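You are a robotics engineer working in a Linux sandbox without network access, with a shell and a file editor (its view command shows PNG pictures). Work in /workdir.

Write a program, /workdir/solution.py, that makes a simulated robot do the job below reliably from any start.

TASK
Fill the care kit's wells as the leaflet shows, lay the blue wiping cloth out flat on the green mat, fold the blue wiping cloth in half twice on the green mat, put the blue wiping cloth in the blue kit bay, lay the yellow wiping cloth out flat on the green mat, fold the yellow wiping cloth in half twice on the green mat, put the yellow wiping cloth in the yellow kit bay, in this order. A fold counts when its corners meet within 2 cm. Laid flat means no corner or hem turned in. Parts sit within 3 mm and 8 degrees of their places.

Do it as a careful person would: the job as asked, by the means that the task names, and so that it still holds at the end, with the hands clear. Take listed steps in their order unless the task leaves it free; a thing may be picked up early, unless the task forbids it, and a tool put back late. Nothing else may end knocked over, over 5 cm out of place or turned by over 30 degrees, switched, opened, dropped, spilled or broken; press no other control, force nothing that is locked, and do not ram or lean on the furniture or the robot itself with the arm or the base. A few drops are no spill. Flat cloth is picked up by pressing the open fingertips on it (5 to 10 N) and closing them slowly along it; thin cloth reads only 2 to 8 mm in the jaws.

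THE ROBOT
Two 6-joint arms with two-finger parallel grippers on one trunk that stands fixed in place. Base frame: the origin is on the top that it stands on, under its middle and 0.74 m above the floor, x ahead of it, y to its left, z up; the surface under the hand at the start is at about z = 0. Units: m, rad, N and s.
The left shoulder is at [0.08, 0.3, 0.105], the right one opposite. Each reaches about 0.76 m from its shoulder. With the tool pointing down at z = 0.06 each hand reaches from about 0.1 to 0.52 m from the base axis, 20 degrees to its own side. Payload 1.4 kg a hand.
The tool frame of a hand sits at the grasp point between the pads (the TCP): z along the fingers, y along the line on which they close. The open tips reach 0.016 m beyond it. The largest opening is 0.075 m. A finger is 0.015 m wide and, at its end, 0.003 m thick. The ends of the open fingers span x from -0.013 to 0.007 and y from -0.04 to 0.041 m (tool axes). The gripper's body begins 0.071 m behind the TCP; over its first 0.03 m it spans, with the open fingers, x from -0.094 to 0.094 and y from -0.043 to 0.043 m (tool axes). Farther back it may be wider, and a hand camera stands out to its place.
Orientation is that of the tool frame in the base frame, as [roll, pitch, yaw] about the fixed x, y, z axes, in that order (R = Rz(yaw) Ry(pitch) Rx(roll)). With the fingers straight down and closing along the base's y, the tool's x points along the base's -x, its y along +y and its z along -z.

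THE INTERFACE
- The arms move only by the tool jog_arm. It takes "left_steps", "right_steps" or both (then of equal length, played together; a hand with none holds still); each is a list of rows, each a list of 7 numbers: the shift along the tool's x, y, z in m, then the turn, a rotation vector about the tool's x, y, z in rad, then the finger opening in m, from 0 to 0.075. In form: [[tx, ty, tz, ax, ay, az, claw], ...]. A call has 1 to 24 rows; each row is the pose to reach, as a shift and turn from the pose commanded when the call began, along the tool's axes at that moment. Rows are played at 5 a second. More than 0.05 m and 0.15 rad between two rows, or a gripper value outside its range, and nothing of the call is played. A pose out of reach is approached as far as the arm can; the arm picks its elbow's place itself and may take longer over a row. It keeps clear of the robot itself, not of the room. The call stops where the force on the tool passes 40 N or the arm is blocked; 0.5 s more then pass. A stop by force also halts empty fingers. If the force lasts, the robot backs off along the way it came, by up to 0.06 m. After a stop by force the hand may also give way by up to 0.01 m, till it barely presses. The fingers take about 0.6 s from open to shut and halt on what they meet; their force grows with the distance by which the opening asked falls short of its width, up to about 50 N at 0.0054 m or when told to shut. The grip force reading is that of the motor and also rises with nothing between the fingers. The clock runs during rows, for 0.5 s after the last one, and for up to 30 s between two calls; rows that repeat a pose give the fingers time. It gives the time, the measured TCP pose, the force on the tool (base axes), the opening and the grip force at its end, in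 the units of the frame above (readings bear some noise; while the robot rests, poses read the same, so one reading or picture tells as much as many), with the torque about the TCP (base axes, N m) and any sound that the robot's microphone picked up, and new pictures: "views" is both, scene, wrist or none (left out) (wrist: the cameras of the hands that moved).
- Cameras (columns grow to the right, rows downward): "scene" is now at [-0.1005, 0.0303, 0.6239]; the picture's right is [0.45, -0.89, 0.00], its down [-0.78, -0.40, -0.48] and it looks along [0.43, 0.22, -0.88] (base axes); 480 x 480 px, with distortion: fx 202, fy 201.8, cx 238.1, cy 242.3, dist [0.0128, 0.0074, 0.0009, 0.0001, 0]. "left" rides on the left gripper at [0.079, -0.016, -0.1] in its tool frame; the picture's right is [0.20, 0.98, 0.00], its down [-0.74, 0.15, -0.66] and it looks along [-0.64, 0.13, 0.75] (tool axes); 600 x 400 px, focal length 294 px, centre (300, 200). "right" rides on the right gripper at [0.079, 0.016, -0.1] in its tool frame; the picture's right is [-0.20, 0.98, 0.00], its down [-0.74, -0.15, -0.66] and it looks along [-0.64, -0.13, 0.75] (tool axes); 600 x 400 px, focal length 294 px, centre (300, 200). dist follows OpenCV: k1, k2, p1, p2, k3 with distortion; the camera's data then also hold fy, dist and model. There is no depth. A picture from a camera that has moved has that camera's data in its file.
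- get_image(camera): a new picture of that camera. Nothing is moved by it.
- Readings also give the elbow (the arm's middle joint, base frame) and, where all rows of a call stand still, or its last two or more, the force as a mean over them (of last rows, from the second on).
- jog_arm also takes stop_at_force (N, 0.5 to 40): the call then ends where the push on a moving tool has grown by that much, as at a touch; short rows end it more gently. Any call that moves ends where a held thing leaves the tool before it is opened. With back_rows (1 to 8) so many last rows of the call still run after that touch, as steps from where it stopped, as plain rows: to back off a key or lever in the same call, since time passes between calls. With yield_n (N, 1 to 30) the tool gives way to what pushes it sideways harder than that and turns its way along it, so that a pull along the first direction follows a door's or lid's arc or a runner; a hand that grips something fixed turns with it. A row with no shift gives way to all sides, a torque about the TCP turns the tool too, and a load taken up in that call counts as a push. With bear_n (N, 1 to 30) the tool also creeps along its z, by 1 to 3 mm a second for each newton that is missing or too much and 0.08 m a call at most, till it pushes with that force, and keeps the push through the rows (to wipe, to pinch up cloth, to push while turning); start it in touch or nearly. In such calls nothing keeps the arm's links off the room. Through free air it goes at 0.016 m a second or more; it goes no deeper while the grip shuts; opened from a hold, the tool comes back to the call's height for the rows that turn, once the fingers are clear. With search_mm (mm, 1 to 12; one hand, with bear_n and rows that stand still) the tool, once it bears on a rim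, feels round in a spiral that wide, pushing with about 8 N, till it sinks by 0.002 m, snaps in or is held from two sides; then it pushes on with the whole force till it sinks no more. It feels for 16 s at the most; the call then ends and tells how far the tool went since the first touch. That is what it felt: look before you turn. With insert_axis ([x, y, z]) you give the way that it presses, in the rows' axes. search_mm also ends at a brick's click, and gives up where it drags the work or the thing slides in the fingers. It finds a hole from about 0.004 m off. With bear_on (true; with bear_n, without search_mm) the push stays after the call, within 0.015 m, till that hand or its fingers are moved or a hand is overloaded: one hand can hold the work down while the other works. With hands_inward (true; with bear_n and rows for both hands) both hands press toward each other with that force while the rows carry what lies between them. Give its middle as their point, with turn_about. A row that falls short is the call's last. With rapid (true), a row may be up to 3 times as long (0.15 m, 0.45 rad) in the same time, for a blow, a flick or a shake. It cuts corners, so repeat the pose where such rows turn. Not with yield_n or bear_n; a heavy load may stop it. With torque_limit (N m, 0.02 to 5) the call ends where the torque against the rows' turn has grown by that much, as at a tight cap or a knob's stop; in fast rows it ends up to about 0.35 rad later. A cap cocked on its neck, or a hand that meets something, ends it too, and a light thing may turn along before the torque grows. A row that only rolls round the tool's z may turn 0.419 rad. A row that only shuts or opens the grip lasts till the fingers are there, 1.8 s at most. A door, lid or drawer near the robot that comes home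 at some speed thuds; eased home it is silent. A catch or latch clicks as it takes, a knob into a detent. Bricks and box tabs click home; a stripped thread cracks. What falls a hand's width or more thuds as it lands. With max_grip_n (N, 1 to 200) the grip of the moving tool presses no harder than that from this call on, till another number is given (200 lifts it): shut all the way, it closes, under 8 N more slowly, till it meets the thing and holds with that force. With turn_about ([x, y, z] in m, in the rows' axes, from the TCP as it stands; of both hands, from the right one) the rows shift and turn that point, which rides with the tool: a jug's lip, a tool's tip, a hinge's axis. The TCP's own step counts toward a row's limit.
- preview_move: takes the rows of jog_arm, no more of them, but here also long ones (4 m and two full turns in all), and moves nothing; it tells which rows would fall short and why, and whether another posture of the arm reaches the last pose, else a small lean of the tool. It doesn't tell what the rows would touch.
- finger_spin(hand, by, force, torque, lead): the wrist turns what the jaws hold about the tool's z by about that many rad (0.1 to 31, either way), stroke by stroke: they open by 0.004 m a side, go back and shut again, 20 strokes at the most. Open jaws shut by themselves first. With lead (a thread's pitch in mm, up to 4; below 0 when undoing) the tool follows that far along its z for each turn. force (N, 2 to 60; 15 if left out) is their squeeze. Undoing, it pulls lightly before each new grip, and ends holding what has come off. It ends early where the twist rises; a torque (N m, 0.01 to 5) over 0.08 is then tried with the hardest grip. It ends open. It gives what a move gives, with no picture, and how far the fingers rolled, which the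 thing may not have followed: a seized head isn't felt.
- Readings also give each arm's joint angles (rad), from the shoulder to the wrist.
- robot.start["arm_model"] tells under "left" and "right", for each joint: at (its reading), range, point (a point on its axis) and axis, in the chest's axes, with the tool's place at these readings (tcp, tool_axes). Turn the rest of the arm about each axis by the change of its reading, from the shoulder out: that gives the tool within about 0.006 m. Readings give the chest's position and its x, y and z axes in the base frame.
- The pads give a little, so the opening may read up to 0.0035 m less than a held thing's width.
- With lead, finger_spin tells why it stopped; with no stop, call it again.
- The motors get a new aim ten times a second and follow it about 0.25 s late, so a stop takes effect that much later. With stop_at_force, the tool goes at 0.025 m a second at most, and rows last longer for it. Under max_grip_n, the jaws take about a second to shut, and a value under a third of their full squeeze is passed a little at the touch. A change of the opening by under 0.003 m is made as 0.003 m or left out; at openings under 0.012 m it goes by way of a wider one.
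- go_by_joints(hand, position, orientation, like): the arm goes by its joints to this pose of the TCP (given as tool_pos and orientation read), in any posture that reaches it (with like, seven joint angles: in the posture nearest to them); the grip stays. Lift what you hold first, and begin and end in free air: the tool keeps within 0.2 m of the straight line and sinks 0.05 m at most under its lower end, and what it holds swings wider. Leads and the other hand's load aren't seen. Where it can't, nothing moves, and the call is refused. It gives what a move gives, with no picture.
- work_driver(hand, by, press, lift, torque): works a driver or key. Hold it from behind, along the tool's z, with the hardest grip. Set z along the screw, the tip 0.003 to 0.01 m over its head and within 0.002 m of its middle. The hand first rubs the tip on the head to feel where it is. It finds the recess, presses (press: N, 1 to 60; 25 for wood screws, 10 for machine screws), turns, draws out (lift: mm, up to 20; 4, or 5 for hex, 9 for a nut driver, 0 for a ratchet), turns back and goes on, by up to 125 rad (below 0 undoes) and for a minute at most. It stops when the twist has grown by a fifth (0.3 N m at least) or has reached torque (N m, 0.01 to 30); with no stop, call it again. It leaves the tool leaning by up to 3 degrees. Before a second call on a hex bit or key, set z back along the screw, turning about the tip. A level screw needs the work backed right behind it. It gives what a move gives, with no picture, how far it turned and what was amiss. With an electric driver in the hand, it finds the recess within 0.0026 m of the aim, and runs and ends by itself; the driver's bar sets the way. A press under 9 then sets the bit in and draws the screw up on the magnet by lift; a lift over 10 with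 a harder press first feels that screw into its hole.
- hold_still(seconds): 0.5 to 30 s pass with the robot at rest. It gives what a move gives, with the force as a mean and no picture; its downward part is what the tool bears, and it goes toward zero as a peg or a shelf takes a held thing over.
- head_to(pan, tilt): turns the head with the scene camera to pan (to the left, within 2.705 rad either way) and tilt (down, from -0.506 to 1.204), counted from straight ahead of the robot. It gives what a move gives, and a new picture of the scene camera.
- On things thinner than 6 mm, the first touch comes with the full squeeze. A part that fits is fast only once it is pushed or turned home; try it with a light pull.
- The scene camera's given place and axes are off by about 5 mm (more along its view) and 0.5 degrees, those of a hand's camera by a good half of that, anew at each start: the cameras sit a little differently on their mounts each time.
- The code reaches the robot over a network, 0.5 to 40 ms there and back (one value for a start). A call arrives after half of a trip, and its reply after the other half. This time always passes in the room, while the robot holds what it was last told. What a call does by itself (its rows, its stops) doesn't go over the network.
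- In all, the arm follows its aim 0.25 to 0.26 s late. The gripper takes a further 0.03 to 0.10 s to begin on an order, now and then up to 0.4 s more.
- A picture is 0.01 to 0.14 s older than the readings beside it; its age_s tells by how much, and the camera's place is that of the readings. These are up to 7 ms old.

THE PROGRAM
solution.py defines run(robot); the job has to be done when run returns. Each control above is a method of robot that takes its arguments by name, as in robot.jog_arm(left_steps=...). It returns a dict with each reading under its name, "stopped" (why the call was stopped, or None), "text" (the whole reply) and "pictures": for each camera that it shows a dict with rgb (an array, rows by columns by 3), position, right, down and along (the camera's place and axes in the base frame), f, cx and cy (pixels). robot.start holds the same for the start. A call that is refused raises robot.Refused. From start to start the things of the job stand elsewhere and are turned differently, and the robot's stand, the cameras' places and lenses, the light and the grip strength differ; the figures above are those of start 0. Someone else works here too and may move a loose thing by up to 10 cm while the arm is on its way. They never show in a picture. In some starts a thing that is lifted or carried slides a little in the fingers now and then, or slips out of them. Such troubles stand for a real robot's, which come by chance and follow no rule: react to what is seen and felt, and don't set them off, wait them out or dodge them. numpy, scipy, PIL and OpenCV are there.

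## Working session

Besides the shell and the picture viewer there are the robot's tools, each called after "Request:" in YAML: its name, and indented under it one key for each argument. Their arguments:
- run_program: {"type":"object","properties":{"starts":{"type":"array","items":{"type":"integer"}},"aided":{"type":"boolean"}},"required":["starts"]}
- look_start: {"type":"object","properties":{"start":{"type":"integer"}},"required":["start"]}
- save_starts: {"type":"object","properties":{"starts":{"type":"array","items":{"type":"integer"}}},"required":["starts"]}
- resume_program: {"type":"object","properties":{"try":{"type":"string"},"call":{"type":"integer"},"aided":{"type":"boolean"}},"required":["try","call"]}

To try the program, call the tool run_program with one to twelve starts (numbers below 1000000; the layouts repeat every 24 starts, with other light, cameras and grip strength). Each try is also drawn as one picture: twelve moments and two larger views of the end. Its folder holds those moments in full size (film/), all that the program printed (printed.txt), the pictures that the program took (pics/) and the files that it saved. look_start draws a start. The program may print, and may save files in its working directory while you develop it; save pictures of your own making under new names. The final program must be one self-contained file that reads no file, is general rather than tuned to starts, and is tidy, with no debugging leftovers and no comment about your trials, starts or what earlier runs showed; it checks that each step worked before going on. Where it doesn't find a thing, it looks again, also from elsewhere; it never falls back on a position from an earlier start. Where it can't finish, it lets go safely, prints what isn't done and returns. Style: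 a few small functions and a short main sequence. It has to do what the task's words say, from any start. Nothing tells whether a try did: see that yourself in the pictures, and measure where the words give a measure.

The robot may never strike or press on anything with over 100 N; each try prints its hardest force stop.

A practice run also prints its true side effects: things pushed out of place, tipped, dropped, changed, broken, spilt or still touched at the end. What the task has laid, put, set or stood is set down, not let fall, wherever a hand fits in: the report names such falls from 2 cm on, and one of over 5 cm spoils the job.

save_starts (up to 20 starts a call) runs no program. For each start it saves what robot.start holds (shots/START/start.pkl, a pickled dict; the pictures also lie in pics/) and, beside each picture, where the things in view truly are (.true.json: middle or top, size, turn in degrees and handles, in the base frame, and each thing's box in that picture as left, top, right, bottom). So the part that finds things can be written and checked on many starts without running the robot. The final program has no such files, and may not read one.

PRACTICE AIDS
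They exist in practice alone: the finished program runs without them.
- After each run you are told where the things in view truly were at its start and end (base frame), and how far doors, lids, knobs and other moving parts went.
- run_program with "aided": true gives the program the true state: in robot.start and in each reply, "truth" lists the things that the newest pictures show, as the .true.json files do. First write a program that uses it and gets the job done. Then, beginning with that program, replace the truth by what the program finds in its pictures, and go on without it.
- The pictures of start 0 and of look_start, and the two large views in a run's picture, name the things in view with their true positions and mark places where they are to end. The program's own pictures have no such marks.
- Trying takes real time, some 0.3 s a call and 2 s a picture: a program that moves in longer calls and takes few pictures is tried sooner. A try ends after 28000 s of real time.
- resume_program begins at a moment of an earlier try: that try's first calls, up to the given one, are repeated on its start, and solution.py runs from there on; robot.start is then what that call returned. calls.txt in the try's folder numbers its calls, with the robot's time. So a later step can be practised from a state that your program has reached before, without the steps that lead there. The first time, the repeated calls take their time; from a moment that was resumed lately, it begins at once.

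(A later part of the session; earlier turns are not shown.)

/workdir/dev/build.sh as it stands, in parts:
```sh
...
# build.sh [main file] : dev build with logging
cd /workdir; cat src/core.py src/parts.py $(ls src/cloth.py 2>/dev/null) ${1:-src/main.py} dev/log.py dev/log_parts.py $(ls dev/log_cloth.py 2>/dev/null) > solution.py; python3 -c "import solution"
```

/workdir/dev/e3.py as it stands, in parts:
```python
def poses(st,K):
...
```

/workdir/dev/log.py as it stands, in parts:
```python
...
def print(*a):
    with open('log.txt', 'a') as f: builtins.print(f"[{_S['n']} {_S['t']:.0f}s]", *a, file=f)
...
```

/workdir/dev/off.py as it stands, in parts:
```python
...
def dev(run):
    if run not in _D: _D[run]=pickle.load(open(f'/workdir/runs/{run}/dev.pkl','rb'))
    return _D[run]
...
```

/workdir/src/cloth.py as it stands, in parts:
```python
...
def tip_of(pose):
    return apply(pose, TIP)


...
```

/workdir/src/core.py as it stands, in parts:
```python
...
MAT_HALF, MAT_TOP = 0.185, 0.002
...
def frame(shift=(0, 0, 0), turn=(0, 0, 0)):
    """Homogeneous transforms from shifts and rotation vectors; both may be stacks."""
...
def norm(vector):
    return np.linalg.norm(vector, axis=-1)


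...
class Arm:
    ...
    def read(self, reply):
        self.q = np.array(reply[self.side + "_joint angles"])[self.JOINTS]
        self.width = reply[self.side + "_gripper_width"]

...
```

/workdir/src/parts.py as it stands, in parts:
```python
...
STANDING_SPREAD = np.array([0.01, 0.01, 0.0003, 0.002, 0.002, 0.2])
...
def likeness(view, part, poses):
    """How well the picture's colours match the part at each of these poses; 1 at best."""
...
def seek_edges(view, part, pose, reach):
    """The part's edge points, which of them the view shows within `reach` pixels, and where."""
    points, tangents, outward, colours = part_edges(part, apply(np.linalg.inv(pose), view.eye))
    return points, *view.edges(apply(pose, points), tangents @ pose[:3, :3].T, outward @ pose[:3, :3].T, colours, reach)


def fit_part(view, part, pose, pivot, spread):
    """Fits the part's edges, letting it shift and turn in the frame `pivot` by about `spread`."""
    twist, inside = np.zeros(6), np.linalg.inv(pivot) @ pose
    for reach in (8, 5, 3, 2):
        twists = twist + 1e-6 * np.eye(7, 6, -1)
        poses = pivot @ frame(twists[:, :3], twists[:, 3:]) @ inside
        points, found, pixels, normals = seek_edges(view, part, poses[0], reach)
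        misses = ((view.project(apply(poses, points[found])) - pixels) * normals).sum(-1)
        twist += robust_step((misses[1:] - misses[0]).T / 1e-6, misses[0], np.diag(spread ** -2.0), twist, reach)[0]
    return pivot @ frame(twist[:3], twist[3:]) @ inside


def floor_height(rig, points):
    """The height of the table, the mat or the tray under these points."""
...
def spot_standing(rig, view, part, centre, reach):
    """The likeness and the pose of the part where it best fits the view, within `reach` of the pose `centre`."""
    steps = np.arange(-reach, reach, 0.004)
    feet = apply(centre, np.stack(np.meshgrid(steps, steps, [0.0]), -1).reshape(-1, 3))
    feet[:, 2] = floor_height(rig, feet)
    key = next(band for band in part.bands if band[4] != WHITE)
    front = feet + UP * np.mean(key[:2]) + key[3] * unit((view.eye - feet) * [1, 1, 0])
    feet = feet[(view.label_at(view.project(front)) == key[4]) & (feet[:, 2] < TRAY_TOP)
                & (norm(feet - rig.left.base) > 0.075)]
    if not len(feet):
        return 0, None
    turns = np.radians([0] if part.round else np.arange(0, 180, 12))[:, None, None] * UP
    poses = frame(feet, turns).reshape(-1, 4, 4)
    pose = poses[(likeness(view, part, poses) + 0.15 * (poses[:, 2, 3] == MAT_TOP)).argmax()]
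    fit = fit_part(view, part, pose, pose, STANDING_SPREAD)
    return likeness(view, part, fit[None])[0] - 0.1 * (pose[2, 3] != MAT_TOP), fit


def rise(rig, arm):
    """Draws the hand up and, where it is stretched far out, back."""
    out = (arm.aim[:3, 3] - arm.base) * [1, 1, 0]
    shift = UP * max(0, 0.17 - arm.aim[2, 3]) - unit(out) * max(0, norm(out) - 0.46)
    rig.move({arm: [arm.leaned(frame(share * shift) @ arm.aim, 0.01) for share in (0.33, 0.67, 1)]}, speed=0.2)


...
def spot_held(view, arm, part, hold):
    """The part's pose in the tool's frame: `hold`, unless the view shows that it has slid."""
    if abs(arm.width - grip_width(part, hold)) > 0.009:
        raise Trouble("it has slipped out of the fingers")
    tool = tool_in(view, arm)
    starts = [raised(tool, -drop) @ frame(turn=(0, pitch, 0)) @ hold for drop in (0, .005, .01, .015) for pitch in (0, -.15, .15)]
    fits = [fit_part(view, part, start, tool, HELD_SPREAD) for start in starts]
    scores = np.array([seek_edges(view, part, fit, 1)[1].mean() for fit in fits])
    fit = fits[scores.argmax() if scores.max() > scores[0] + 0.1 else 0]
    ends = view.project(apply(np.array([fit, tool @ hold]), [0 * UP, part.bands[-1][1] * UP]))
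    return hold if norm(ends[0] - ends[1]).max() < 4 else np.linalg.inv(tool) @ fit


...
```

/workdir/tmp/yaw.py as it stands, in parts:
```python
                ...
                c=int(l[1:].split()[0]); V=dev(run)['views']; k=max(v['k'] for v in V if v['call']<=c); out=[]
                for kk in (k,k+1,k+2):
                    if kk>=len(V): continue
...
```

```bash
cd /workdir && cat > tmp/h.py <<'E'
exec(open('/workdir/dev/off.py').read())
for run in sorted(os.path.basename(p) for p in glob.glob('/workdir/runs/040*')+glob.glob('/workdir/runs/010*')):
    last={}
    for v in dev(run)['views']:
        for o in v['truth'] or []:
            if o['name']=='wiping cloth': continue
            c=np.array(o.get('centre',o.get('top',[0,0,0]))); key=o['name']+str(o.get('colour',''))
            if key in last and norm(c-last[key][1])>.006 and not (c[1]>.68 or c[2]>.06) and 'bay' not in key: print(run,key,'calls',last[key][0],v['call'],last[key][1],c,o.get('tilt'),'w',v['width'])
            last[key]=(v['call'],c)
E
python3 tmp/h.py; awk '/PLAN test strip/{f=1} /PLAN fuse/{exit} f{print}' runs/040_start5/log.txt | grep -v foot | cut -c1-150; grep -il "slip\|someone\|moved" runs/0*/printed.txt | head
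```

```text
010_start0 parts box calls 17 17 [-0.172  0.25   0.045] [-0.172  0.12   0.038] 0 w 0.041
010_start0 parts box calls 17 36 [-0.172  0.12   0.038] [-0.172  0.25   0.045] 0 w 0.054
010_start0 parts box calls 36 36 [-0.172  0.25   0.045] [-0.172  0.12   0.038] 0 w 0.054
010_start0 parts box calls 36 36 [-0.172  0.12   0.038] [-0.172 -0.01   0.03 ] 0 w 0.054
010_start0 parts box calls 36 41 [-0.172 -0.01   0.03 ] [-0.172  0.25   0.045] 0 w 0.031
010_start0 parts box calls 41 41 [-0.172  0.25   0.045] [-0.172  0.12   0.038] 0 w 0.031
010_start0 parts box calls 41 41 [-0.172  0.12   0.038] [-0.172 -0.01   0.03 ] 0 w 0.031
010_start0 parts box calls 41 59 [-0.172 -0.01   0.03 ] [-0.172  0.25   0.045] 0 w 0.0497
010_start1 parts box calls 36 36 [-0.172  0.25   0.045] [-0.172  0.12   0.038] 0 w 0.0536
010_start1 parts box calls 36 36 [-0.172  0.12   0.038] [-0.172 -0.01   0.03 ] 0 w 0.0536
010_start1 parts box calls 36 40 [-0.172 -0.01   0.03 ] [-0.172  0.12   0.038] 0 w 0.0306
010_start1 parts box calls 40 40 [-0.172  0.12   0.038] [-0.172  0.25   0.045] 0 w 0.0306
010_start1 parts box calls 40 40 [-0.172  0.25   0.045] [-0.172 -0.01   0.03 ] 0 w 0.0306
010_start1 parts box calls 40 119 [-0.172 -0.01   0.03 ] [-0.172  0.25   0.045] 0 w 0.068
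010_start1 parts box calls 119 119 [-0.172  0.25   0.045] [-0.172  0.12   0.038] 0 w 0.068
010_start1 parts box calls 119 123 [-0.172  0.12   0.038] [-0.172  0.25   0.045] 0 w 0.045
010_start1 parts box calls 123 123 [-0.172  0.25   0.045] [-0.172  0.12   0.038] 0 w 0.045
010_start3 parts box calls 17 17 [-0.172  0.25   0.045] [-0.172  0.12   0.038] 0 w 0.0409
010_start3 parts box calls 17 36 [-0.172  0.12   0.038] [-0.172  0.25   0.045] 0 w 0.0539
010_start3 parts box calls 36 36 [-0.172  0.25   0.045] [-0.172  0.12   0.038] 0 w 0.0539
010_start3 parts box calls 36 40 [-0.172  0.12   0.038] [-0.172  0.25   0.045] 0 w 0.0311
010_start3 parts box calls 40 40 [-0.172  0.25   0.045] [-0.172  0.12   0.038] 0 w 0.0311
010_start6 parts box calls 16 16 [-0.172  0.25   0.045] [-0.172  0.12   0.038] 0 w 0.041
010_start6 parts box calls 16 33 [-0.172  0.12   0.038] [-0.172  0.25   0.045] 0 w 0.054
010_start6 parts box calls 33 33 [-0.172  0.25   0.045] [-0.172  0.12   0.038] 0 w 0.054
010_start6 parts box calls 33 37 [-0.172  0.12   0.038] [-0.172  0.25   0.045] 0 w 0.0306
010_start6 parts box calls 37 37 [-0.172  0.25   0.045] [-0.172  0.12   0.038] 0 w 0.0306
010_start6 parts box calls 37 37 [-0.172  0.12   0.038] [-0.172 -0.01   0.03 ] 0 w 0.0306
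010_start6 parts box calls 37 114 [-0.172 -0.01   0.03 ] [-0.172  0.25   0.045] 0 w 0.0454
010_start7 parts box calls 35 35 [-0.172  0.25   0.045] [-0.172  0.12   0.038] 0 w 0.0537
010_start7 parts box calls 35 39 [-0.172  0.12   0.038] [-0.172  0.25   0.045] 0 w 0.0306
010_start7 parts box calls 39 39 [-0.172  0.25   0.045] [-0.172  0.12   0.038] 0 w 0.0306
010_start7 parts box calls 149 149 [-0.172  0.12   0.038] [-0.172  0.25   0.045] 0 w 0.075
010_start7 parts box calls 149 149 [-0.172  0.25   0.045] [-0.172 -0.01   0.03 ] 0 w 0.075
010_start7 parts box calls 149 154 [-0.172 -0.01   0.03 ] [-0.172  0.12   0.038] 0 w 0.0552
010_start7 parts box calls 154 154 [-0.172  0.12   0.038] [-0.172  0.25   0.045] 0 w 0.0552
010_start7 parts box calls 154 154 [-0.172  0.25   0.045] [-0.172 -0.01   0.03 ] 0 w 0.0552
040_start0 parts box calls 17 17 [-0.172  0.25   0.045] [-0.172  0.12   0.038] 0 w 0.041
040_start0 parts box calls 17 36 [-0.172  0.12   0.038] [-0.172  0.25   0.045] 0 w 0.054
040_start0 parts box calls 36 36 [-0.172  0.25   0.045] [-0.172  0.12   0.038] 0 w 0.054
040_start0 parts box calls 36 36 [-0.172  0.12   0.038] [-0.172 -0.01   0.03 ] 0 w 0.054
040_start0 parts box calls 36 40 [-0.172 -0.01   0.03 ] [-0.172  0.25   0.045] 0 w 0.0306
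040_start0 parts box calls 40 40 [-0.172  0.25   0.045] [-0.172  0.12   0.038] 0 w 0.0306
040_start0 parts box calls 40 40 [-0.172  0.12   0.038] [-0.172 -0.01   0.03 ] 0 w 0.0306
040_start0 parts box calls 40 57 [-0.172 -0.01   0.03 ] [-0.172  0.25   0.045] 0 w 0.0497
040_start0 hand brush calls 165 180 [0.484 0.696 0.051] [0.428 0.109 0.047] 1 w 0.0558
040_start0 hand brush calls 180 187 [0.428 0.109 0.047] [0.429 0.108 0.024] 0 w 0.0749
040_start0 hand brush calls 211 223 [0.485 0.697 0.053] [0.428 0.114 0.051] 1 w 0.0562
040_start0 hand brush calls 223 230 [0.428 0.114 0.051] [0.428 0.113 0.024] 0 w 0.0749
040_start0 parts box calls 61 283 [-0.172  0.25   0.045] [-0.172 -0.01   0.03 ] 0 w 0.0014
040_start0 parts box calls 283 283 [-0.172 -0.01   0.03 ] [-0.172  0.12   0.038] 0 w 0.0014
040_start0 parts box calls 283 283 [-0.172  0.12   0.038] [-0.172 -0.14   0.045] 0 w 0.0014
040_start0 parts box calls 283 283 [-0.172 -0.14   0.045] [-0.172  0.25   0.045] 0 w 0.0014
040_start0 parts box calls 283 284 [-0.172  0.25   0.045] [-0.172 -0.01   0.03 ] 0 w 0.0025
040_start0 parts box calls 284 284 [-0.172 -0.01   0.03 ] [-0.172  0.12   0.038] 0 w 0.0025
040_start0 parts box calls 284 284 [-0.172  0.12   0.038] [-0.172 -0.14   0.045] 0 w 0.0025
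040_start0 parts box calls 284 284 [-0.172 -0.14   0.045] [-0.172  0.25   0.045] 0 w 0.0025
040_start0 parts box calls 284 288 [-0.172  0.25   0.045] [-0.172 -0.01   0.03 ] 0 w 0.0396
040_start0 parts box calls 288 288 [-0.172 -0.01   0.03 ] [-0.172  0.12   0.038] 0 w 0.0396
040_start0 parts box calls 288 288 [-0.172  0.12   0.038] [-0.172 -0.14   0.045] 0 w 0.0396
040_start0 parts box calls 288 288 [-0.172 -0.14   0.045] [-0.172  0.25   0.045] 0 w 0.0396
040_start0 parts box calls 288 288 [-0.172  0.25   0.045] [-0.172 -0.27   0.038] 0 w 0.0396
040_start0 parts box calls 288 289 [-0.172 -0.27   0.038] [-0.172 -0.01   0.03 ] 0 w 0.0396
040_start0 parts box calls 289 289 [-0.172 -0.01   0.03 ] [-0.172  0.12   0.038] 0 w 0.0396
040_start0 parts box calls 289 289 [-0.172  0.12   0.038] [-0.172 -0.14   0.045] 0 w 0.0396
040_start0 parts box calls 289 289 [-0.172 -0.14   0.045] [-0.172  0.25   0.045] 0 w 0.0396
040_start0 parts box calls 289 303 [-0.172  0.25   0.045] [-0.172  0.12   0.038] 0 w 0.0025
040_start0 parts box calls 303 303 [-0.172  0.12   0.038] [-0.172 -0.01   0.03 ] 0 w 0.0025
040_start0 parts box calls 303 303 [-0.172 -0.01   0.03 ] [-0.172  0.25   0.045] 0 w 0.0025
040_start0 parts box calls 303 303 [-0.172  0.25   0.045] [-0.172 -0.14   0.045] 0 w 0.0025
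040_start0 parts box calls 303 304 [-0.172 -0.14   0.045] [-0.172  0.12   0.038] 0 w 0.0018
040_start0 parts box calls 304 304 [-0.172  0.12   0.038] [-0.172 -0.01   0.03 ] 0 w 0.0018
040_start0 parts box calls 304 304 [-0.172 -0.01   0.03 ] [-0.172  0.25   0.045] 0 w 0.0018
040_start0 parts box calls 304 304 [-0.172  0.25   0.045] [-0.172 -0.14   0.045] 0 w 0.0018
040_start0 parts box calls 304 315 [-0.172 -0.14   0.045] [-0.172  0.12   0.038] 0 w 0.0025
040_start0 parts box calls 315 315 [-0.172  0.12   0.038] [-0.172  0.25   0.045] 0 w 0.0025
040_start0 parts box calls 315 315 [-0.172  0.25   0.045] [-0.172 -0.01   0.03 ] 0 w 0.0025
040_start0 parts box calls 315 315 [-0.172 -0.01   0.03 ] [-0.172 -0.14   0.045] 0 w 0.0025
040_start0 parts box calls 315 316 [-0.172 -0.14   0.045] [-0.172  0.12   0.038] 0 w 0.0014
040_start0 parts box calls 316 316 [-0.172  0.12   0.038] [-0.172  0.25   0.045] 0 w 0.0014
040_start0 parts box calls 316 316 [-0.172  0.25   0.045] [-0.172 -0.01   0.03 ] 0 w 0.0014
040_start0 parts box calls 316 316 [-0.172 -0.01   0.03 ] [-0.172 -0.14   0.045] 0 w 0.0014
040_start0 parts box calls 316 320 [-0.172 -0.14   0.045] [-0.172  0.12   0.038] 0 w 0.0403
040_start0 parts box calls 320 320 [-0.172  0.12   0.038] [-0.172 -0.01   0.03 ] 0 w 0.0403
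040_start0 parts box calls 320 320 [-0.172 -0.01   0.03 ] [-0.172  0.25   0.045] 0 w 0.0403
040_start0 parts box calls 320 320 [-0.172  0.25   0.045] [-0.172 -0.14   0.045] 0 w 0.0403
040_start0 parts box calls 320 321 [-0.172 -0.14   0.045] [-0.172  0.12   0.038] 0 w 0.0396
040_start0 parts box calls 321 321 [-0.172  0.12   0.038] [-0.172 -0.01   0.03 ] 0 w 0.0396
040_start0 parts box calls 321 321 [-0.172 -0.01   0.03 ] [-0.172  0.25   0.045] 0 w 0.0396
040_start0 parts box calls 321 321 [-0.172  0.25   0.045] [-0.172 -0.14   0.045] 0 w 0.0396
040_start0 parts box calls 321 340 [-0.172 -0.14   0.045] [-0.172  0.12   0.038] 0 w 0.0014
040_start0 parts box calls 340 340 [-0.172  0.12   0.038] [-0.172  0.25   0.045] 0 w 0.0014
040_start0 parts box calls 340 340 [-0.172  0.25   0.045] [-0.172 -0.01   0.03 ] 0 w 0.0014
040_start0 parts box calls 340 340 [-0.172 -0.01   0.03 ] [-0.172 -0.14   0.045] 0 w 0.0014
040_start0 parts box calls 340 341 [-0.172 -0.14   0.045] [-0.172  0.12   0.038] 0 w 0.0018
040_start0 parts box calls 341 341 [-0.172  0.12   0.038] [-0.172  0.25   0.045] 0 w 0.0018
040_start0 parts box calls 341 341 [-0.172  0.25   0.045] [-0.172 -0.01   0.03 ] 0 w 0.0018
040_start0 parts box calls 341 341 [-0.172 -0.01   0.03 ] [-0.172 -0.14   0.045] 0 w 0.0018
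040_start0 parts box calls 341 345 [-0.172 -0.14   0.045] [-0.172  0.12   0.038] 0 w 0.0403
040_start0 parts box calls 345 345 [-0.172  0.12   0.038] [-0.172 -0.01   0.03 ] 0 w 0.0403
040_start0 parts box calls 345 345 [-0.172 -0.01   0.03 ] [-0.172  0.25   0.045] 0 w 0.0403
040_start0 parts box calls 345 345 [-0.172  0.25   0.045] [-0.172 -0.14   0.045] 0 w 0.0403
040_start0 parts box calls 345 346 [-0.172 -0.14   0.045] [-0.172  0.12   0.038] 0 w 0.04
040_start0 parts box calls 346 346 [-0.172  0.12   0.038] [-0.172 -0.01   0.03 ] 0 w 0.04
040_start0 parts box calls 346 346 [-0.172 -0.01   0.03 ] [-0.172  0.25   0.045] 0 w 0.04
040_start0 parts box calls 346 346 [-0.172  0.25   0.045] [-0.172 -0.14   0.045] 0 w 0.04
040_start0 parts box calls 346 356 [-0.172 -0.14   0.045] [-0.172  0.12   0.038] 0 w 0.0018
040_start0 parts box calls 356 356 [-0.172  0.12   0.038] [-0.172  0.25   0.045] 0 w 0.0018
040_start0 parts box calls 356 356 [-0.172  0.25   0.045] [-0.172 -0.01   0.03 ] 0 w 0.0018
040_start0 parts box calls 356 357 [-0.172 -0.01   0.03 ] [-0.172  0.12   0.038] 0 w 0.0022
040_start0 parts box calls 357 357 [-0.172  0.12   0.038] [-0.172  0.25   0.045] 0 w 0.0022
040_start0 parts box calls 357 357 [-0.172  0.25   0.045] [-0.172 -0.01   0.03 ] 0 w 0.0022
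040_start0 parts box calls 357 365 [-0.172 -0.01   0.03 ] [-0.172  0.12   0.038] 0 w 0.0018
040_start0 parts box calls 365 365 [-0.172  0.12   0.038] [-0.172  0.25   0.045] 0 w 0.0018
040_start0 parts box calls 365 365 [-0.172  0.25   0.045] [-0.172 -0.01   0.03 ] 0 w 0.0018
040_start0 parts box calls 365 365 [-0.172 -0.01   0.03 ] [-0.172 -0.14   0.045] 0 w 0.0018
040_start0 parts box calls 365 366 [-0.172 -0.14   0.045] [-0.172  0.12   0.038] 0 w 0.0018
040_start0 parts box calls 366 366 [-0.172  0.12   0.038] [-0.172  0.25   0.045] 0 w 0.0018
040_start0 parts box calls 366 366 [-0.172  0.25   0.045] [-0.172 -0.01   0.03 ] 0 w 0.0018
040_start0 parts box calls 366 366 [-0.172 -0.01   0.03 ] [-0.172 -0.14   0.045] 0 w 0.0018
040_start0 parts box calls 366 370 [-0.172 -0.14   0.045] [-0.172  0.12   0.038] 0 w 0.0396
040_start0 parts box calls 370 370 [-0.172  0.12   0.038] [-0.172 -0.01   0.03 ] 0 w 0.0396
040_start0 parts box calls 370 370 [-0.172 -0.01   0.03 ] [-0.172  0.25   0.045] 0 w 0.0396
040_start0 parts box calls 370 370 [-0.172  0.25   0.045] [-0.172 -0.14   0.045] 0 w 0.0396
040_start0 parts box calls 370 371 [-0.172 -0.14   0.045] [-0.172  0.12   0.038] 0 w 0.04
040_start0 parts box calls 371 371 [-0.172  0.12   0.038] [-0.172 -0.01   0.03 ] 0 w 0.04
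040_start0 parts box calls 371 371 [-0.172 -0.01   0.03 ] [-0.172  0.25   0.045] 0 w 0.04
040_start0 parts box calls 371 371 [-0.172  0.25   0.045] [-0.172 -0.14   0.045] 0 w 0.04
040_start0 parts box calls 371 388 [-0.172 -0.14   0.045] [-0.172  0.12   0.038] 0 w 0.0018
040_start0 parts box calls 388 388 [-0.172  0.12   0.038] [-0.172  0.25   0.045] 0 w 0.0018
040_start0 parts box calls 388 388 [-0.172  0.25   0.045] [-0.172 -0.01   0.03 ] 0 w 0.0018
040_start0 parts box calls 388 388 [-0.172 -0.01   0.03 ] [-0.172 -0.14   0.045] 0 w 0.0018
040_start0 parts box calls 388 389 [-0.172 -0.14   0.045] [-0.172  0.12   0.038] 0 w 0.0022
040_start0 parts box calls 389 389 [-0.172  0.12   0.038] [-0.172  0.25   0.045] 0 w 0.0022
040_start0 parts box calls 389 389 [-0.172  0.25   0.045] [-0.172 -0.01   0.03 ] 0 w 0.0022
040_start0 parts box calls 389 389 [-0.172 -0.01   0.03 ] [-0.172 -0.14   0.045] 0 w 0.0022
040_start0 parts box calls 389 393 [-0.172 -0.14   0.045] [-0.172  0.12   0.038] 0 w 0.04
040_start0 parts box calls 393 393 [-0.172  0.12   0.038] [-0.172 -0.01   0.03 ] 0 w 0.04
040_start0 parts box calls 393 393 [-0.172 -0.01   0.03 ] [-0.172  0.25   0.045] 0 w 0.04
040_start0 parts box calls 393 393 [-0.172  0.25   0.045] [-0.172 -0.14   0.045] 0 w 0.04
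040_start0 parts box calls 393 394 [-0.172 -0.14   0.045] [-0.172  0.12   0.038] 0 w 0.04
040_start0 parts box calls 394 394 [-0.172  0.12   0.038] [-0.172 -0.01   0.03 ] 0 w 0.04
040_start0 parts box calls 394 394 [-0.172 -0.01   0.03 ] [-0.172  0.25   0.045] 0 w 0.04
040_start0 parts box calls 394 394 [-0.172  0.25   0.045] [-0.172 -0.14   0.045] 0 w 0.04
040_start1 parts box calls 34 34 [-0.172  0.25   0.045] [-0.172  0.12   0.038] 0 w 0.0536
040_start1 parts box calls 34 34 [-0.172  0.12   0.038] [-0.172 -0.01   0.03 ] 0 w 0.0536
040_start1 parts box calls 34 41 [-0.172 -0.01   0.03 ] [-0.172  0.12   0.038] 0 w 0.0306
040_start1 parts box calls 41 41 [-0.172  0.12   0.038] [-0.172  0.25   0.045] 0 w 0.0306
040_start1 parts box calls 41 41 [-0.172  0.25   0.045] [-0.172 -0.01   0.03 ] 0 w 0.0306
040_start1 parts box calls 41 124 [-0.172 -0.01   0.03 ] [-0.172  0.25   0.045] 0 w 0.068
040_start1 parts box calls 124 124 [-0.172  0.25   0.045] [-0.172  0.12   0.038] 0 w 0.068
040_start1 parts box calls 124 128 [-0.172  0.12   0.038] [-0.172  0.25   0.045] 0 w 0.0454
040_start1 parts box calls 128 128 [-0.172  0.25   0.045] [-0.172  0.12   0.038] 0 w 0.0454
040_start1 hand brush calls 165 178 [0.485 0.695 0.054] [0.3   0.148 0.049] 1 w 0.0562
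040_start1 hand brush calls 178 186 [0.3   0.148 0.049] [0.301 0.146 0.024] 0 w 0.0749
040_start1 parts box calls 128 240 [-0.172  0.12   0.038] [-0.172 -0.01   0.03 ] 0 w 0.0014
040_start1 parts box calls 240 240 [-0.172 -0.01   0.03 ] [-0.172  0.12   0.038] 0 w 0.0014
040_start1 parts box calls 240 240 [-0.172  0.12   0.038] [-0.172 -0.14   0.045] 0 w 0.0014
040_start1 parts box calls 240 240 [-0.172 -0.14   0.045] [-0.172  0.25   0.045] 0 w 0.0014
040_start1 parts box calls 240 241 [-0.172  0.25   0.045] [-0.172 -0.01   0.03 ] 0 w 0.0018
040_start1 parts box calls 241 241 [-0.172 -0.01   0.03 ] [-0.172  0.12   0.038] 0 w 0.0018
040_start1 parts box calls 241 241 [-0.172  0.12   0.038] [-0.172 -0.14   0.045] 0 w 0.0018
040_start1 parts box calls 241 241 [-0.172 -0.14   0.045] [-0.172  0.25   0.045] 0 w 0.0018
040_start1 parts box calls 241 245 [-0.172  0.25   0.045] [-0.172 -0.01   0.03 ] 0 w 0.0403
040_start1 parts box calls 245 245 [-0.172 -0.01   0.03 ] [-0.172  0.12   0.038] 0 w 0.0403
< truncated lines 166-529 >
...015
040_start9 parts box calls 195 195 [-0.172 -0.01   0.03 ] [-0.172  0.12   0.038] 0 w 0.0015
040_start9 parts box calls 195 195 [-0.172  0.12   0.038] [-0.172 -0.14   0.045] 0 w 0.0015
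040_start9 parts box calls 195 195 [-0.172 -0.14   0.045] [-0.172  0.25   0.045] 0 w 0.0015
040_start9 parts box calls 195 196 [-0.172  0.25   0.045] [-0.172 -0.01   0.03 ] 0 w 0.0017
040_start9 parts box calls 196 196 [-0.172 -0.01   0.03 ] [-0.172  0.12   0.038] 0 w 0.0017
040_start9 parts box calls 196 196 [-0.172  0.12   0.038] [-0.172 -0.14   0.045] 0 w 0.0017
040_start9 parts box calls 196 196 [-0.172 -0.14   0.045] [-0.172  0.25   0.045] 0 w 0.0017
040_start9 parts box calls 196 200 [-0.172  0.25   0.045] [-0.172 -0.01   0.03 ] 0 w 0.0405
040_start9 parts box calls 200 200 [-0.172 -0.01   0.03 ] [-0.172  0.12   0.038] 0 w 0.0405
040_start9 parts box calls 200 200 [-0.172  0.12   0.038] [-0.172 -0.14   0.045] 0 w 0.0405
040_start9 parts box calls 200 200 [-0.172 -0.14   0.045] [-0.172  0.25   0.045] 0 w 0.0405
040_start9 parts box calls 200 200 [-0.172  0.25   0.045] [-0.172 -0.27   0.038] 0 w 0.0405
040_start9 parts box calls 200 201 [-0.172 -0.27   0.038] [-0.172 -0.01   0.03 ] 0 w 0.0397
040_start9 parts box calls 201 201 [-0.172 -0.01   0.03 ] [-0.172  0.12   0.038] 0 w 0.0397
040_start9 parts box calls 201 201 [-0.172  0.12   0.038] [-0.172 -0.14   0.045] 0 w 0.0397
040_start9 parts box calls 201 201 [-0.172 -0.14   0.045] [-0.172  0.25   0.045] 0 w 0.0397
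040_start9 parts box calls 201 201 [-0.172  0.25   0.045] [-0.172 -0.27   0.038] 0 w 0.0397
040_start9 parts box calls 201 215 [-0.172 -0.27   0.038] [-0.172  0.25   0.045] 0 w 0.0
040_start9 parts box calls 269 277 [-0.172  0.25   0.045] [-0.172  0.12   0.038] 0 w 0.0017
040_start9 parts box calls 277 277 [-0.172  0.12   0.038] [-0.172 -0.01   0.03 ] 0 w 0.0017
040_start9 parts box calls 277 277 [-0.172 -0.01   0.03 ] [-0.172  0.25   0.045] 0 w 0.0017
040_start9 parts box calls 277 278 [-0.172  0.25   0.045] [-0.172  0.12   0.038] 0 w 0.0019
040_start9 parts box calls 278 278 [-0.172  0.12   0.038] [-0.172 -0.01   0.03 ] 0 w 0.0019
040_start9 parts box calls 278 278 [-0.172 -0.01   0.03 ] [-0.172  0.25   0.045] 0 w 0.0019
040_start9 parts box calls 278 278 [-0.172  0.25   0.045] [-0.172 -0.14   0.045] 0 w 0.0019
040_start9 parts box calls 278 282 [-0.172 -0.14   0.045] [-0.172  0.12   0.038] 0 w 0.0397
040_start9 parts box calls 282 282 [-0.172  0.12   0.038] [-0.172 -0.01   0.03 ] 0 w 0.0397
040_start9 parts box calls 282 282 [-0.172 -0.01   0.03 ] [-0.172  0.25   0.045] 0 w 0.0397
040_start9 parts box calls 282 282 [-0.172  0.25   0.045] [-0.172 -0.14   0.045] 0 w 0.0397
040_start9 parts box calls 282 283 [-0.172 -0.14   0.045] [-0.172  0.12   0.038] 0 w 0.0399
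040_start9 parts box calls 283 283 [-0.172  0.12   0.038] [-0.172 -0.01   0.03 ] 0 w 0.0399
040_start9 parts box calls 283 283 [-0.172 -0.01   0.03 ] [-0.172  0.25   0.045] 0 w 0.0399
040_start9 parts box calls 283 283 [-0.172  0.25   0.045] [-0.172 -0.14   0.045] 0 w 0.0399
040_start9 parts box calls 283 294 [-0.172 -0.14   0.045] [-0.172  0.12   0.038] 0 w 0.0017
040_start9 parts box calls 294 294 [-0.172  0.12   0.038] [-0.172 -0.01   0.03 ] 0 w 0.0017
040_start9 parts box calls 294 294 [-0.172 -0.01   0.03 ] [-0.172  0.25   0.045] 0 w 0.0017
040_start9 parts box calls 294 295 [-0.172  0.25   0.045] [-0.172  0.12   0.038] 0 w 0.0006
040_start9 parts box calls 295 295 [-0.172  0.12   0.038] [-0.172 -0.01   0.03 ] 0 w 0.0006
040_start9 parts box calls 295 295 [-0.172 -0.01   0.03 ] [-0.172  0.25   0.045] 0 w 0.0006
040_start9 parts box calls 305 317 [-0.172  0.25   0.045] [-0.172  0.12   0.038] 0 w 0.0019
040_start9 parts box calls 317 317 [-0.172  0.12   0.038] [-0.172  0.25   0.045] 0 w 0.0019
040_start9 parts box calls 317 317 [-0.172  0.25   0.045] [-0.172 -0.01   0.03 ] 0 w 0.0019
040_start9 parts box calls 317 318 [-0.172 -0.01   0.03 ] [-0.172  0.12   0.038] 0 w 0.0019
040_start9 parts box calls 318 318 [-0.172  0.12   0.038] [-0.172  0.25   0.045] 0 w 0.0019
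040_start9 parts box calls 318 318 [-0.172  0.25   0.045] [-0.172 -0.01   0.03 ] 0 w 0.0019
040_start9 parts box calls 318 326 [-0.172 -0.01   0.03 ] [-0.172  0.12   0.038] 0 w 0.0017
040_start9 parts box calls 326 326 [-0.172  0.12   0.038] [-0.172  0.25   0.045] 0 w 0.0017
040_start9 parts box calls 326 326 [-0.172  0.25   0.045] [-0.172 -0.01   0.03 ] 0 w 0.0017
040_start9 parts box calls 326 326 [-0.172 -0.01   0.03 ] [-0.172 -0.14   0.045] 0 w 0.0017
040_start9 parts box calls 326 327 [-0.172 -0.14   0.045] [-0.172  0.12   0.038] 0 w 0.0019
040_start9 parts box calls 327 327 [-0.172  0.12   0.038] [-0.172  0.25   0.045] 0 w 0.0019
040_start9 parts box calls 327 327 [-0.172  0.25   0.045] [-0.172 -0.01   0.03 ] 0 w 0.0019
040_start9 parts box calls 327 327 [-0.172 -0.01   0.03 ] [-0.172 -0.14   0.045] 0 w 0.0019
040_start9 parts box calls 327 331 [-0.172 -0.14   0.045] [-0.172  0.12   0.038] 0 w 0.0397
040_start9 parts box calls 331 331 [-0.172  0.12   0.038] [-0.172 -0.01   0.03 ] 0 w 0.0397
040_start9 parts box calls 331 331 [-0.172 -0.01   0.03 ] [-0.172  0.25   0.045] 0 w 0.0397
040_start9 parts box calls 331 331 [-0.172  0.25   0.045] [-0.172 -0.14   0.045] 0 w 0.0397
040_start9 parts box calls 331 332 [-0.172 -0.14   0.045] [-0.172  0.12   0.038] 0 w 0.0399
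040_start9 parts box calls 332 332 [-0.172  0.12   0.038] [-0.172 -0.01   0.03 ] 0 w 0.0399
040_start9 parts box calls 332 332 [-0.172 -0.01   0.03 ] [-0.172  0.25   0.045] 0 w 0.0399
040_start9 parts box calls 332 332 [-0.172  0.25   0.045] [-0.172 -0.14   0.045] 0 w 0.0399
040_start9 parts box calls 332 342 [-0.172 -0.14   0.045] [-0.172  0.12   0.038] 0 w 0.0021
040_start9 parts box calls 342 342 [-0.172  0.12   0.038] [-0.172  0.25   0.045] 0 w 0.0021
040_start9 parts box calls 342 342 [-0.172  0.25   0.045] [-0.172 -0.01   0.03 ] 0 w 0.0021
040_start9 parts box calls 342 343 [-0.172 -0.01   0.03 ] [-0.172  0.12   0.038] 0 w 0.0025
040_start9 parts box calls 343 343 [-0.172  0.12   0.038] [-0.172  0.25   0.045] 0 w 0.0025
040_start9 parts box calls 343 343 [-0.172  0.25   0.045] [-0.172 -0.01   0.03 ] 0 w 0.0025
040_start9 parts box calls 343 349 [-0.172 -0.01   0.03 ] [-0.172  0.12   0.038] 0 w 0.0021
040_start9 parts box calls 349 349 [-0.172  0.12   0.038] [-0.172  0.25   0.045] 0 w 0.0021
040_start9 parts box calls 349 349 [-0.172  0.25   0.045] [-0.172 -0.01   0.03 ] 0 w 0.0021
040_start9 parts box calls 349 350 [-0.172 -0.01   0.03 ] [-0.172  0.12   0.038] 0 w 0.0025
040_start9 parts box calls 350 350 [-0.172  0.12   0.038] [-0.172  0.25   0.045] 0 w 0.0025
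040_start9 parts box calls 350 350 [-0.172  0.25   0.045] [-0.172 -0.01   0.03 ] 0 w 0.0025
040_start9 parts box calls 350 354 [-0.172 -0.01   0.03 ] [-0.172  0.12   0.038] 0 w 0.0399
040_start9 parts box calls 354 354 [-0.172  0.12   0.038] [-0.172 -0.01   0.03 ] 0 w 0.0399
040_start9 parts box calls 354 354 [-0.172 -0.01   0.03 ] [-0.172  0.25   0.045] 0 w 0.0399
040_start9 parts box calls 354 354 [-0.172  0.25   0.045] [-0.172 -0.14   0.045] 0 w 0.0399
040_start9 parts box calls 354 355 [-0.172 -0.14   0.045] [-0.172  0.12   0.038] 0 w 0.0395
040_start9 parts box calls 355 355 [-0.172  0.12   0.038] [-0.172 -0.01   0.03 ] 0 w 0.0395
040_start9 parts box calls 355 355 [-0.172 -0.01   0.03 ] [-0.172  0.25   0.045] 0 w 0.0395
040_start9 parts box calls 355 355 [-0.172  0.25   0.045] [-0.172 -0.14   0.045] 0 w 0.0395
040_start9 parts box calls 355 365 [-0.172 -0.14   0.045] [-0.172  0.12   0.038] 0 w 0.0021
040_start9 parts box calls 365 365 [-0.172  0.12   0.038] [-0.172  0.25   0.045] 0 w 0.0021
040_start9 parts box calls 365 365 [-0.172  0.25   0.045] [-0.172 -0.01   0.03 ] 0 w 0.0021
040_start9 parts box calls 365 366 [-0.172 -0.01   0.03 ] [-0.172  0.12   0.038] 0 w 0.0019
040_start9 parts box calls 366 366 [-0.172  0.12   0.038] [-0.172  0.25   0.045] 0 w 0.0019
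040_start9 parts box calls 366 366 [-0.172  0.25   0.045] [-0.172 -0.01   0.03 ] 0 w 0.0019
040_start9 parts box calls 366 374 [-0.172 -0.01   0.03 ] [-0.172  0.12   0.038] 0 w 0.0021
040_start9 parts box calls 374 374 [-0.172  0.12   0.038] [-0.172 -0.01   0.03 ] 0 w 0.0021
040_start9 parts box calls 374 374 [-0.172 -0.01   0.03 ] [-0.172  0.25   0.045] 0 w 0.0021
040_start9 parts box calls 374 374 [-0.172  0.25   0.045] [-0.172 -0.14   0.045] 0 w 0.0021
040_start9 parts box calls 374 375 [-0.172 -0.14   0.045] [-0.172  0.12   0.038] 0 w 0.0017
040_start9 parts box calls 375 375 [-0.172  0.12   0.038] [-0.172 -0.01   0.03 ] 0 w 0.0017
040_start9 parts box calls 375 375 [-0.172 -0.01   0.03 ] [-0.172  0.25   0.045] 0 w 0.0017
040_start9 parts box calls 375 375 [-0.172  0.25   0.045] [-0.172 -0.14   0.045] 0 w 0.0017
040_start9 parts box calls 375 379 [-0.172 -0.14   0.045] [-0.172  0.12   0.038] 0 w 0.0399
040_start9 parts box calls 379 379 [-0.172  0.12   0.038] [-0.172 -0.01   0.03 ] 0 w 0.0399
040_start9 parts box calls 379 379 [-0.172 -0.01   0.03 ] [-0.172  0.25   0.045] 0 w 0.0399
040_start9 parts box calls 379 379 [-0.172  0.25   0.045] [-0.172 -0.14   0.045] 0 w 0.0399
040_start9 parts box calls 379 380 [-0.172 -0.14   0.045] [-0.172  0.12   0.038] 0 w 0.0397
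040_start9 parts box calls 380 380 [-0.172  0.12   0.038] [-0.172 -0.01   0.03 ] 0 w 0.0397
040_start9 parts box calls 380 380 [-0.172 -0.01   0.03 ] [-0.172  0.25   0.045] 0 w 0.0397
040_start9 parts box calls 380 380 [-0.172  0.25   0.045] [-0.172 -0.14   0.045] 0 w 0.0397
040_start9 parts box calls 380 405 [-0.172 -0.14   0.045] [-0.172  0.12   0.038] 0 w 0.0019
040_start9 parts box calls 405 405 [-0.172  0.12   0.038] [-0.172  0.25   0.045] 0 w 0.0019
040_start9 parts box calls 405 405 [-0.172  0.25   0.045] [-0.172 -0.01   0.03 ] 0 w 0.0019
040_start9 parts box calls 405 406 [-0.172 -0.01   0.03 ] [-0.172  0.12   0.038] 0 w 0.0019
040_start9 parts box calls 406 406 [-0.172  0.12   0.038] [-0.172  0.25   0.045] 0 w 0.0019
040_start9 parts box calls 406 406 [-0.172  0.25   0.045] [-0.172 -0.01   0.03 ] 0 w 0.0019
040_start9 parts box calls 406 410 [-0.172 -0.01   0.03 ] [-0.172  0.12   0.038] 0 w 0.0399
040_start9 parts box calls 410 410 [-0.172  0.12   0.038] [-0.172 -0.01   0.03 ] 0 w 0.0399
040_start9 parts box calls 410 410 [-0.172 -0.01   0.03 ] [-0.172  0.25   0.045] 0 w 0.0399
040_start9 parts box calls 410 410 [-0.172  0.25   0.045] [-0.172 -0.14   0.045] 0 w 0.0399
040_start9 parts box calls 410 411 [-0.172 -0.14   0.045] [-0.172  0.12   0.038] 0 w 0.0399
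040_start9 parts box calls 411 411 [-0.172  0.12   0.038] [-0.172 -0.01   0.03 ] 0 w 0.0399
040_start9 parts box calls 411 411 [-0.172 -0.01   0.03 ] [-0.172  0.25   0.045] 0 w 0.0399
040_start9 parts box calls 411 411 [-0.172  0.25   0.045] [-0.172 -0.14   0.045] 0 w 0.0399
040_start9 parts box calls 411 429 [-0.172 -0.14   0.045] [-0.172  0.12   0.038] 0 w 0.0021
040_start9 parts box calls 429 429 [-0.172  0.12   0.038] [-0.172  0.25   0.045] 0 w 0.0021
040_start9 parts box calls 429 429 [-0.172  0.25   0.045] [-0.172 -0.01   0.03 ] 0 w 0.0021
040_start9 parts box calls 429 429 [-0.172 -0.01   0.03 ] [-0.172 -0.14   0.045] 0 w 0.0021
040_start9 parts box calls 429 430 [-0.172 -0.14   0.045] [-0.172  0.12   0.038] 0 w 0.0017
040_start9 parts box calls 430 430 [-0.172  0.12   0.038] [-0.172  0.25   0.045] 0 w 0.0017
040_start9 parts box calls 430 430 [-0.172  0.25   0.045] [-0.172 -0.01   0.03 ] 0 w 0.0017
040_start9 parts box calls 430 430 [-0.172 -0.01   0.03 ] [-0.172 -0.14   0.045] 0 w 0.0017
040_start9 parts box calls 430 434 [-0.172 -0.14   0.045] [-0.172  0.12   0.038] 0 w 0.0401
040_start9 parts box calls 434 434 [-0.172  0.12   0.038] [-0.172 -0.01   0.03 ] 0 w 0.0401
040_start9 parts box calls 434 434 [-0.172 -0.01   0.03 ] [-0.172  0.25   0.045] 0 w 0.0401
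040_start9 parts box calls 434 434 [-0.172  0.25   0.045] [-0.172 -0.14   0.045] 0 w 0.0401
040_start9 parts box calls 434 435 [-0.172 -0.14   0.045] [-0.172  0.12   0.038] 0 w 0.0397
040_start9 parts box calls 435 435 [-0.172  0.12   0.038] [-0.172 -0.01   0.03 ] 0 w 0.0397
040_start9 parts box calls 435 435 [-0.172 -0.01   0.03 ] [-0.172  0.25   0.045] 0 w 0.0397
040_start9 parts box calls 435 435 [-0.172  0.25   0.045] [-0.172 -0.14   0.045] 0 w 0.0397
040_start9 parts box calls 435 445 [-0.172 -0.14   0.045] [-0.172  0.12   0.038] 0 w 0.0021
040_start9 parts box calls 445 445 [-0.172  0.12   0.038] [-0.172  0.25   0.045] 0 w 0.0021
040_start9 parts box calls 445 445 [-0.172  0.25   0.045] [-0.172 -0.01   0.03 ] 0 w 0.0021
040_start9 parts box calls 445 446 [-0.172 -0.01   0.03 ] [-0.172  0.12   0.038] 0 w 0.0021
040_start9 parts box calls 446 446 [-0.172  0.12   0.038] [-0.172  0.25   0.045] 0 w 0.0021
040_start9 parts box calls 446 446 [-0.172  0.25   0.045] [-0.172 -0.01   0.03 ] 0 w 0.0021
040_start9 parts box calls 446 497 [-0.172 -0.01   0.03 ] [-0.172 -0.14   0.045] 0 w 0.0
040_start9 parts box calls 497 497 [-0.172 -0.14   0.045] [-0.172 -0.01   0.03 ] 0 w 0.0
040_start9 parts box calls 497 499 [-0.172 -0.01   0.03 ] [-0.172 -0.14   0.045] 0 w 0.0748
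040_start9 parts box calls 499 499 [-0.172 -0.14   0.045] [-0.172 -0.01   0.03 ] 0 w 0.0748
040_start9 parts box calls 499 506 [-0.172 -0.01   0.03 ] [-0.172  0.12   0.038] 0 w 0.0019
040_start9 parts box calls 506 506 [-0.172  0.12   0.038] [-0.172 -0.01   0.03 ] 0 w 0.0019
040_start9 parts box calls 506 506 [-0.172 -0.01   0.03 ] [-0.172  0.25   0.045] 0 w 0.0019
040_start9 parts box calls 506 506 [-0.172  0.25   0.045] [-0.172 -0.14   0.045] 0 w 0.0019
040_start9 parts box calls 506 506 [-0.172 -0.14   0.045] [-0.172 -0.27   0.038] 0 w 0.0019
040_start9 parts box calls 506 507 [-0.172 -0.27   0.038] [-0.172  0.12   0.038] 0 w 0.0027
040_start9 parts box calls 507 507 [-0.172  0.12   0.038] [-0.172 -0.01   0.03 ] 0 w 0.0027
040_start9 parts box calls 507 507 [-0.172 -0.01   0.03 ] [-0.172  0.25   0.045] 0 w 0.0027
040_start9 parts box calls 507 507 [-0.172  0.25   0.045] [-0.172 -0.14   0.045] 0 w 0.0027
040_start9 parts box calls 507 507 [-0.172 -0.14   0.045] [-0.172 -0.27   0.038] 0 w 0.0027
[50 68s] PLAN test strip tube [0.2787 0.3113] [((30.0), (12.0)), ((30.0), (12.0))]
[56 76s]  took 0.0264 vs truth [0.5 1.4 0.2] tilt 0.5/0
[58 80s]  held v 15 slid [0. 0. 0.] [-0. -0.  0.] 0.47 shot [-0.2  0.1 -0.2] [ 0.1  0.1 -0. ] vs truth [1.3 0.6 1.3] tilt 0.5/1
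[70 94s] survey missing []
[70 94s] PLAN grease pot [0.3772 0.3969] [((20.0), (12.0)), ((30.0), (12.0))]
[76 103s]  took 0.0462 vs truth [ 0.6  1.  -0.2] tilt 0.4/0
[78 106s]  held v 19 slid [0. 0. 0.] [ 0. -0. -0.] 0.36 shot [ 0.3 -0.7  0.2] [-0.1 -0.  -0.1] vs truth [0.8 1.4 1.7] tilt 0.3/0
[90 120s] survey missing []
[90 120s] PLAN drain stopper [0.3922 0.2061] [((-20.0), (20.0)), ((30.0), (20.0))]
[97 131s]  took 0.0387 vs truth [ 2.1  1.1 -0.2] tilt 0.1/0
[99 135s]  held v 23 slid [-0.  0. -0.] [ 0. -0.  0.] 0.0 shot [-0.1  0.3 -0.3] [0.1 0.1 0. ] vs truth [2.  1.3 0.4] tilt 0.5/0
[108 147s] survey missing []
runs/015_start1/printed.txt
```

```bash
cd /workdir; python3 tmp/h.py | grep -v "parts box" | grep -v "hand brush" | cut -c1-130 | head -12; python3 - <<'E' | head -14
exec(open('/workdir/dev/off.py').read())
last=None
for v in dev('040_start5')['views']:
    for o in v['truth'] or []:
        if o['name']=='fuse case' and v['call']<112: print(v['k'],v['call'],o['centre'],o.get('tilt'),o['yaw'])
E
```

```text
040_start5 fuse case calls 90 93 [0.355 0.277 0.025] [0.26  0.286 0.014] 88 w 0.063
040_start5 fuse case calls 128 137 [0.26  0.286 0.014] [0.278 0.283 0.014] 88 w 0.0747
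0 4 [0.355, 0.277, 0.025] 0 87.0
1 6 [0.355, 0.277, 0.025] 0 87.0
2 9 [0.355, 0.277, 0.025] 0 87.0
3 11 [0.355, 0.277, 0.025] 0 87.0
4 13 [0.355, 0.277, 0.025] 0 87.0
5 16 [0.355, 0.277, 0.025] 0 87.0
6 18 [0.355, 0.277, 0.025] 0 87.0
7 31 [0.355, 0.277, 0.025] 0 87.0
8 33 [0.355, 0.277, 0.025] 0 87.0
9 35 [0.355, 0.277, 0.025] 0 87.0
10 39 [0.355, 0.277, 0.025] 0 87.0
11 41 [0.355, 0.277, 0.025] 0 87.0
12 50 [0.355, 0.277, 0.025] 0 87.0
13 52 [0.355, 0.277, 0.025] 0 87.0
```

```bash
cd /workdir && python3 - <<'E' | head -14
exec(open('/workdir/dev/off.py').read())
for v in dev('040_start5')['views']:
    if 86<=v['call']<=97: print(v['k'],v['call'],tip_of(v['tool']),v['pose'][:3,3],[o['centre'] for o in v['truth'] if o['name'] in('fuse case','drain stopper')])
E
sed -n 88,96p runs/040_start5/calls.txt | cut -c1-150; ls runs/040_start5; grep -i "slip\|someone\|moved" runs/015_start1/printed.txt | cut -c1-200 | head -3
```

```text
20 90 [0.316 0.367 0.207] [0.335 0.417 0.342] [[0.392, 0.202, 0.022], [0.355, 0.277, 0.025]]
21 93 [0.392 0.207 0.054] [0.274 0.231 0.135] [[0.392, 0.202, 0.022], [0.26, 0.286, 0.014]]
22 97 [0.392 0.209 0.023] [0.275 0.234 0.104] [[0.393, 0.202, 0.022], [0.26, 0.286, 0.014]]
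88 115.3 s jog_arm
89 120.0 s jog_arm
90 120.1 s get_image
91 123.7 s jog_arm
92 126.7 s jog_arm
93 126.7 s get_image
94 127.7 s jog_arm
95 128.4 s jog_arm
96 130.8 s jog_arm
calls.txt
dev.pkl
film
film.png
log.txt
pics
printed.txt
solution.py
top_0164.png
top_0205.png
top_0242.png
top_0280.png
top_0307.png
top_0336.png
top_0371.png
Refused: row 1 steps farther than a row can; nothing moved
```

```bash
cd /workdir && python3 - <<'E'
s=open('src/parts.py').read()
old=s[s.index("    poses = frame(feet, turns).reshape(-1, 4, 4)"):s.index("def rise(")]
new='''    starts = [poses[(likeness(view, part, poses) + 0.15 * (feet[:, 2] == MAT_TOP)).argmax()] for poses in frame(feet, turns)]
    fits = np.array([fit_part(view, part, pose, pose, STANDING_SPREAD) for pose in starts])
    scores = likeness(view, part, fits) - 0.1 * (floor_height(rig, fits[:, :3, 3]) != MAT_TOP)
    best = np.argmax(scores + [edge_share(view, part, fit) for fit in fits])
    return scores[best], fits[best]


'''
s=s.replace(old,new)
s=s.replace('''def fit_part(''','''def edge_share(view, part, pose):
    return seek_edges(view, part, pose, 1)[1].mean()


def fit_part(''',1)
s=s.replace("[seek_edges(view, part, fit, 1)[1].mean() for fit in fits]","[edge_share(view, part, fit) for fit in fits]")
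open('src/parts.py','w').write(s)
E
sed -i 's/for kk in (k,k+1,k+2)/for kk in (k,k+1)/' tmp/yaw.py; time python3 tmp/yaw.py | awk '{print $1,$2,$4,$6,$(NF-7),"|",$(NF-5),$(NF-3),$(NF-1),$NF}' | sed 's/_start/ /' | paste - - | head -20
```

```text
010 0 fuse s0.93 6.0 | | s0.95 1.1 1.6 e0.62	010 0 hand s0.95 1.2 | | s0.93 3.4 3.7 e0.44
010 0 hand s0.94 2.4 | | s0.86 2.9 2.8 e0.44	010 0 hand s1.00 -4.6 | | s0.88 2.2 2.5 e0.47
010 1 fuse s0.91 -7.7 | | s0.92 -0.1 1.5 e0.72	010 1 hand s0.94 -1.8 | | s0.92 0.9 1.5 e0.42
010 3 fuse s0.98 -2.2 | | s0.92 -0.1 1.8 e0.73	010 3 hand s1.00 -1.0 | | s0.90 0.4 1.7 e0.53
010 6 fuse s0.95 -3.4 | | s1.00 -0.9 2.0 e0.59	010 6 hand s0.99 6.1 | | s0.80 13.4 8.6 e0.34
010 7 fuse s0.91 -5.6 | | s0.92 -0.3 1.2 e0.56	010 7 hand s1.00 -0.8 | | s0.85 -0.0 2.3 e0.58
040 0 fuse s0.94 5.8 | | s0.95 1.0 1.0 e0.55	040 0 hand s0.92 -0.3 | | s0.87 0.9 3.0 e0.53
040 0 hand s0.92 1.5 | | s0.88 1.8 2.3 e0.50	040 0 hand s0.94 -0.5 | | s0.90 0.5 2.6 e0.47
040 1 fuse s0.89 -7.8 | | s0.93 -0.3 1.4 e0.66	040 1 hand s0.96 -0.7 | | s0.90 0.1 2.0 e0.50
040 1 hand s0.96 -0.9 | | s0.89 0.5 2.6 e0.55	040 11 fuse s1.00 0.6 | | s0.90 -0.4 2.6 e0.58
040 11 hand s0.86 0.3 | | s0.84 0.3 2.0 e0.58	040 2 fuse s0.89 -4.6 | | s0.86 0.5 2.5 e0.67
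040 2 hand s0.99 -0.7 | | s0.90 0.4 2.1 e0.52	040 4 fuse s0.94 -3.6 | | s0.93 0.5 1.1 e0.66
040 4 hand s0.99 -3.1 | | s0.88 1.2 2.0 e0.52	040 5 fuse s0.94 63.8 | | s0.76 88.5 8.6 e0.20
040 5 fuse s0.92 -89.5 e0.49 | z0.12 dyaw d10.4 e0.40	040 5 fuse s0.91 78.6 e0.31 | z0.12 dyaw d14.0 e0.30
040 5 hand s0.93 -1.8 | | s0.86 4.2 3.0 e0.45	040 8 fuse s1.00 -0.6 | | s0.90 -1.6 2.8 e0.64
040 8 hand s0.96 -0.0 | | s0.92 -0.6 2.4 e0.50	040 9 fuse s0.92 -8.0 | | s1.00 0.3 1.9 e0.62
040 9 hand s0.97 4.1 | | s0.89 -0.9 1.9 e0.52	
real	0m9.804s
user	0m9.708s
sys	0m0.247s
```

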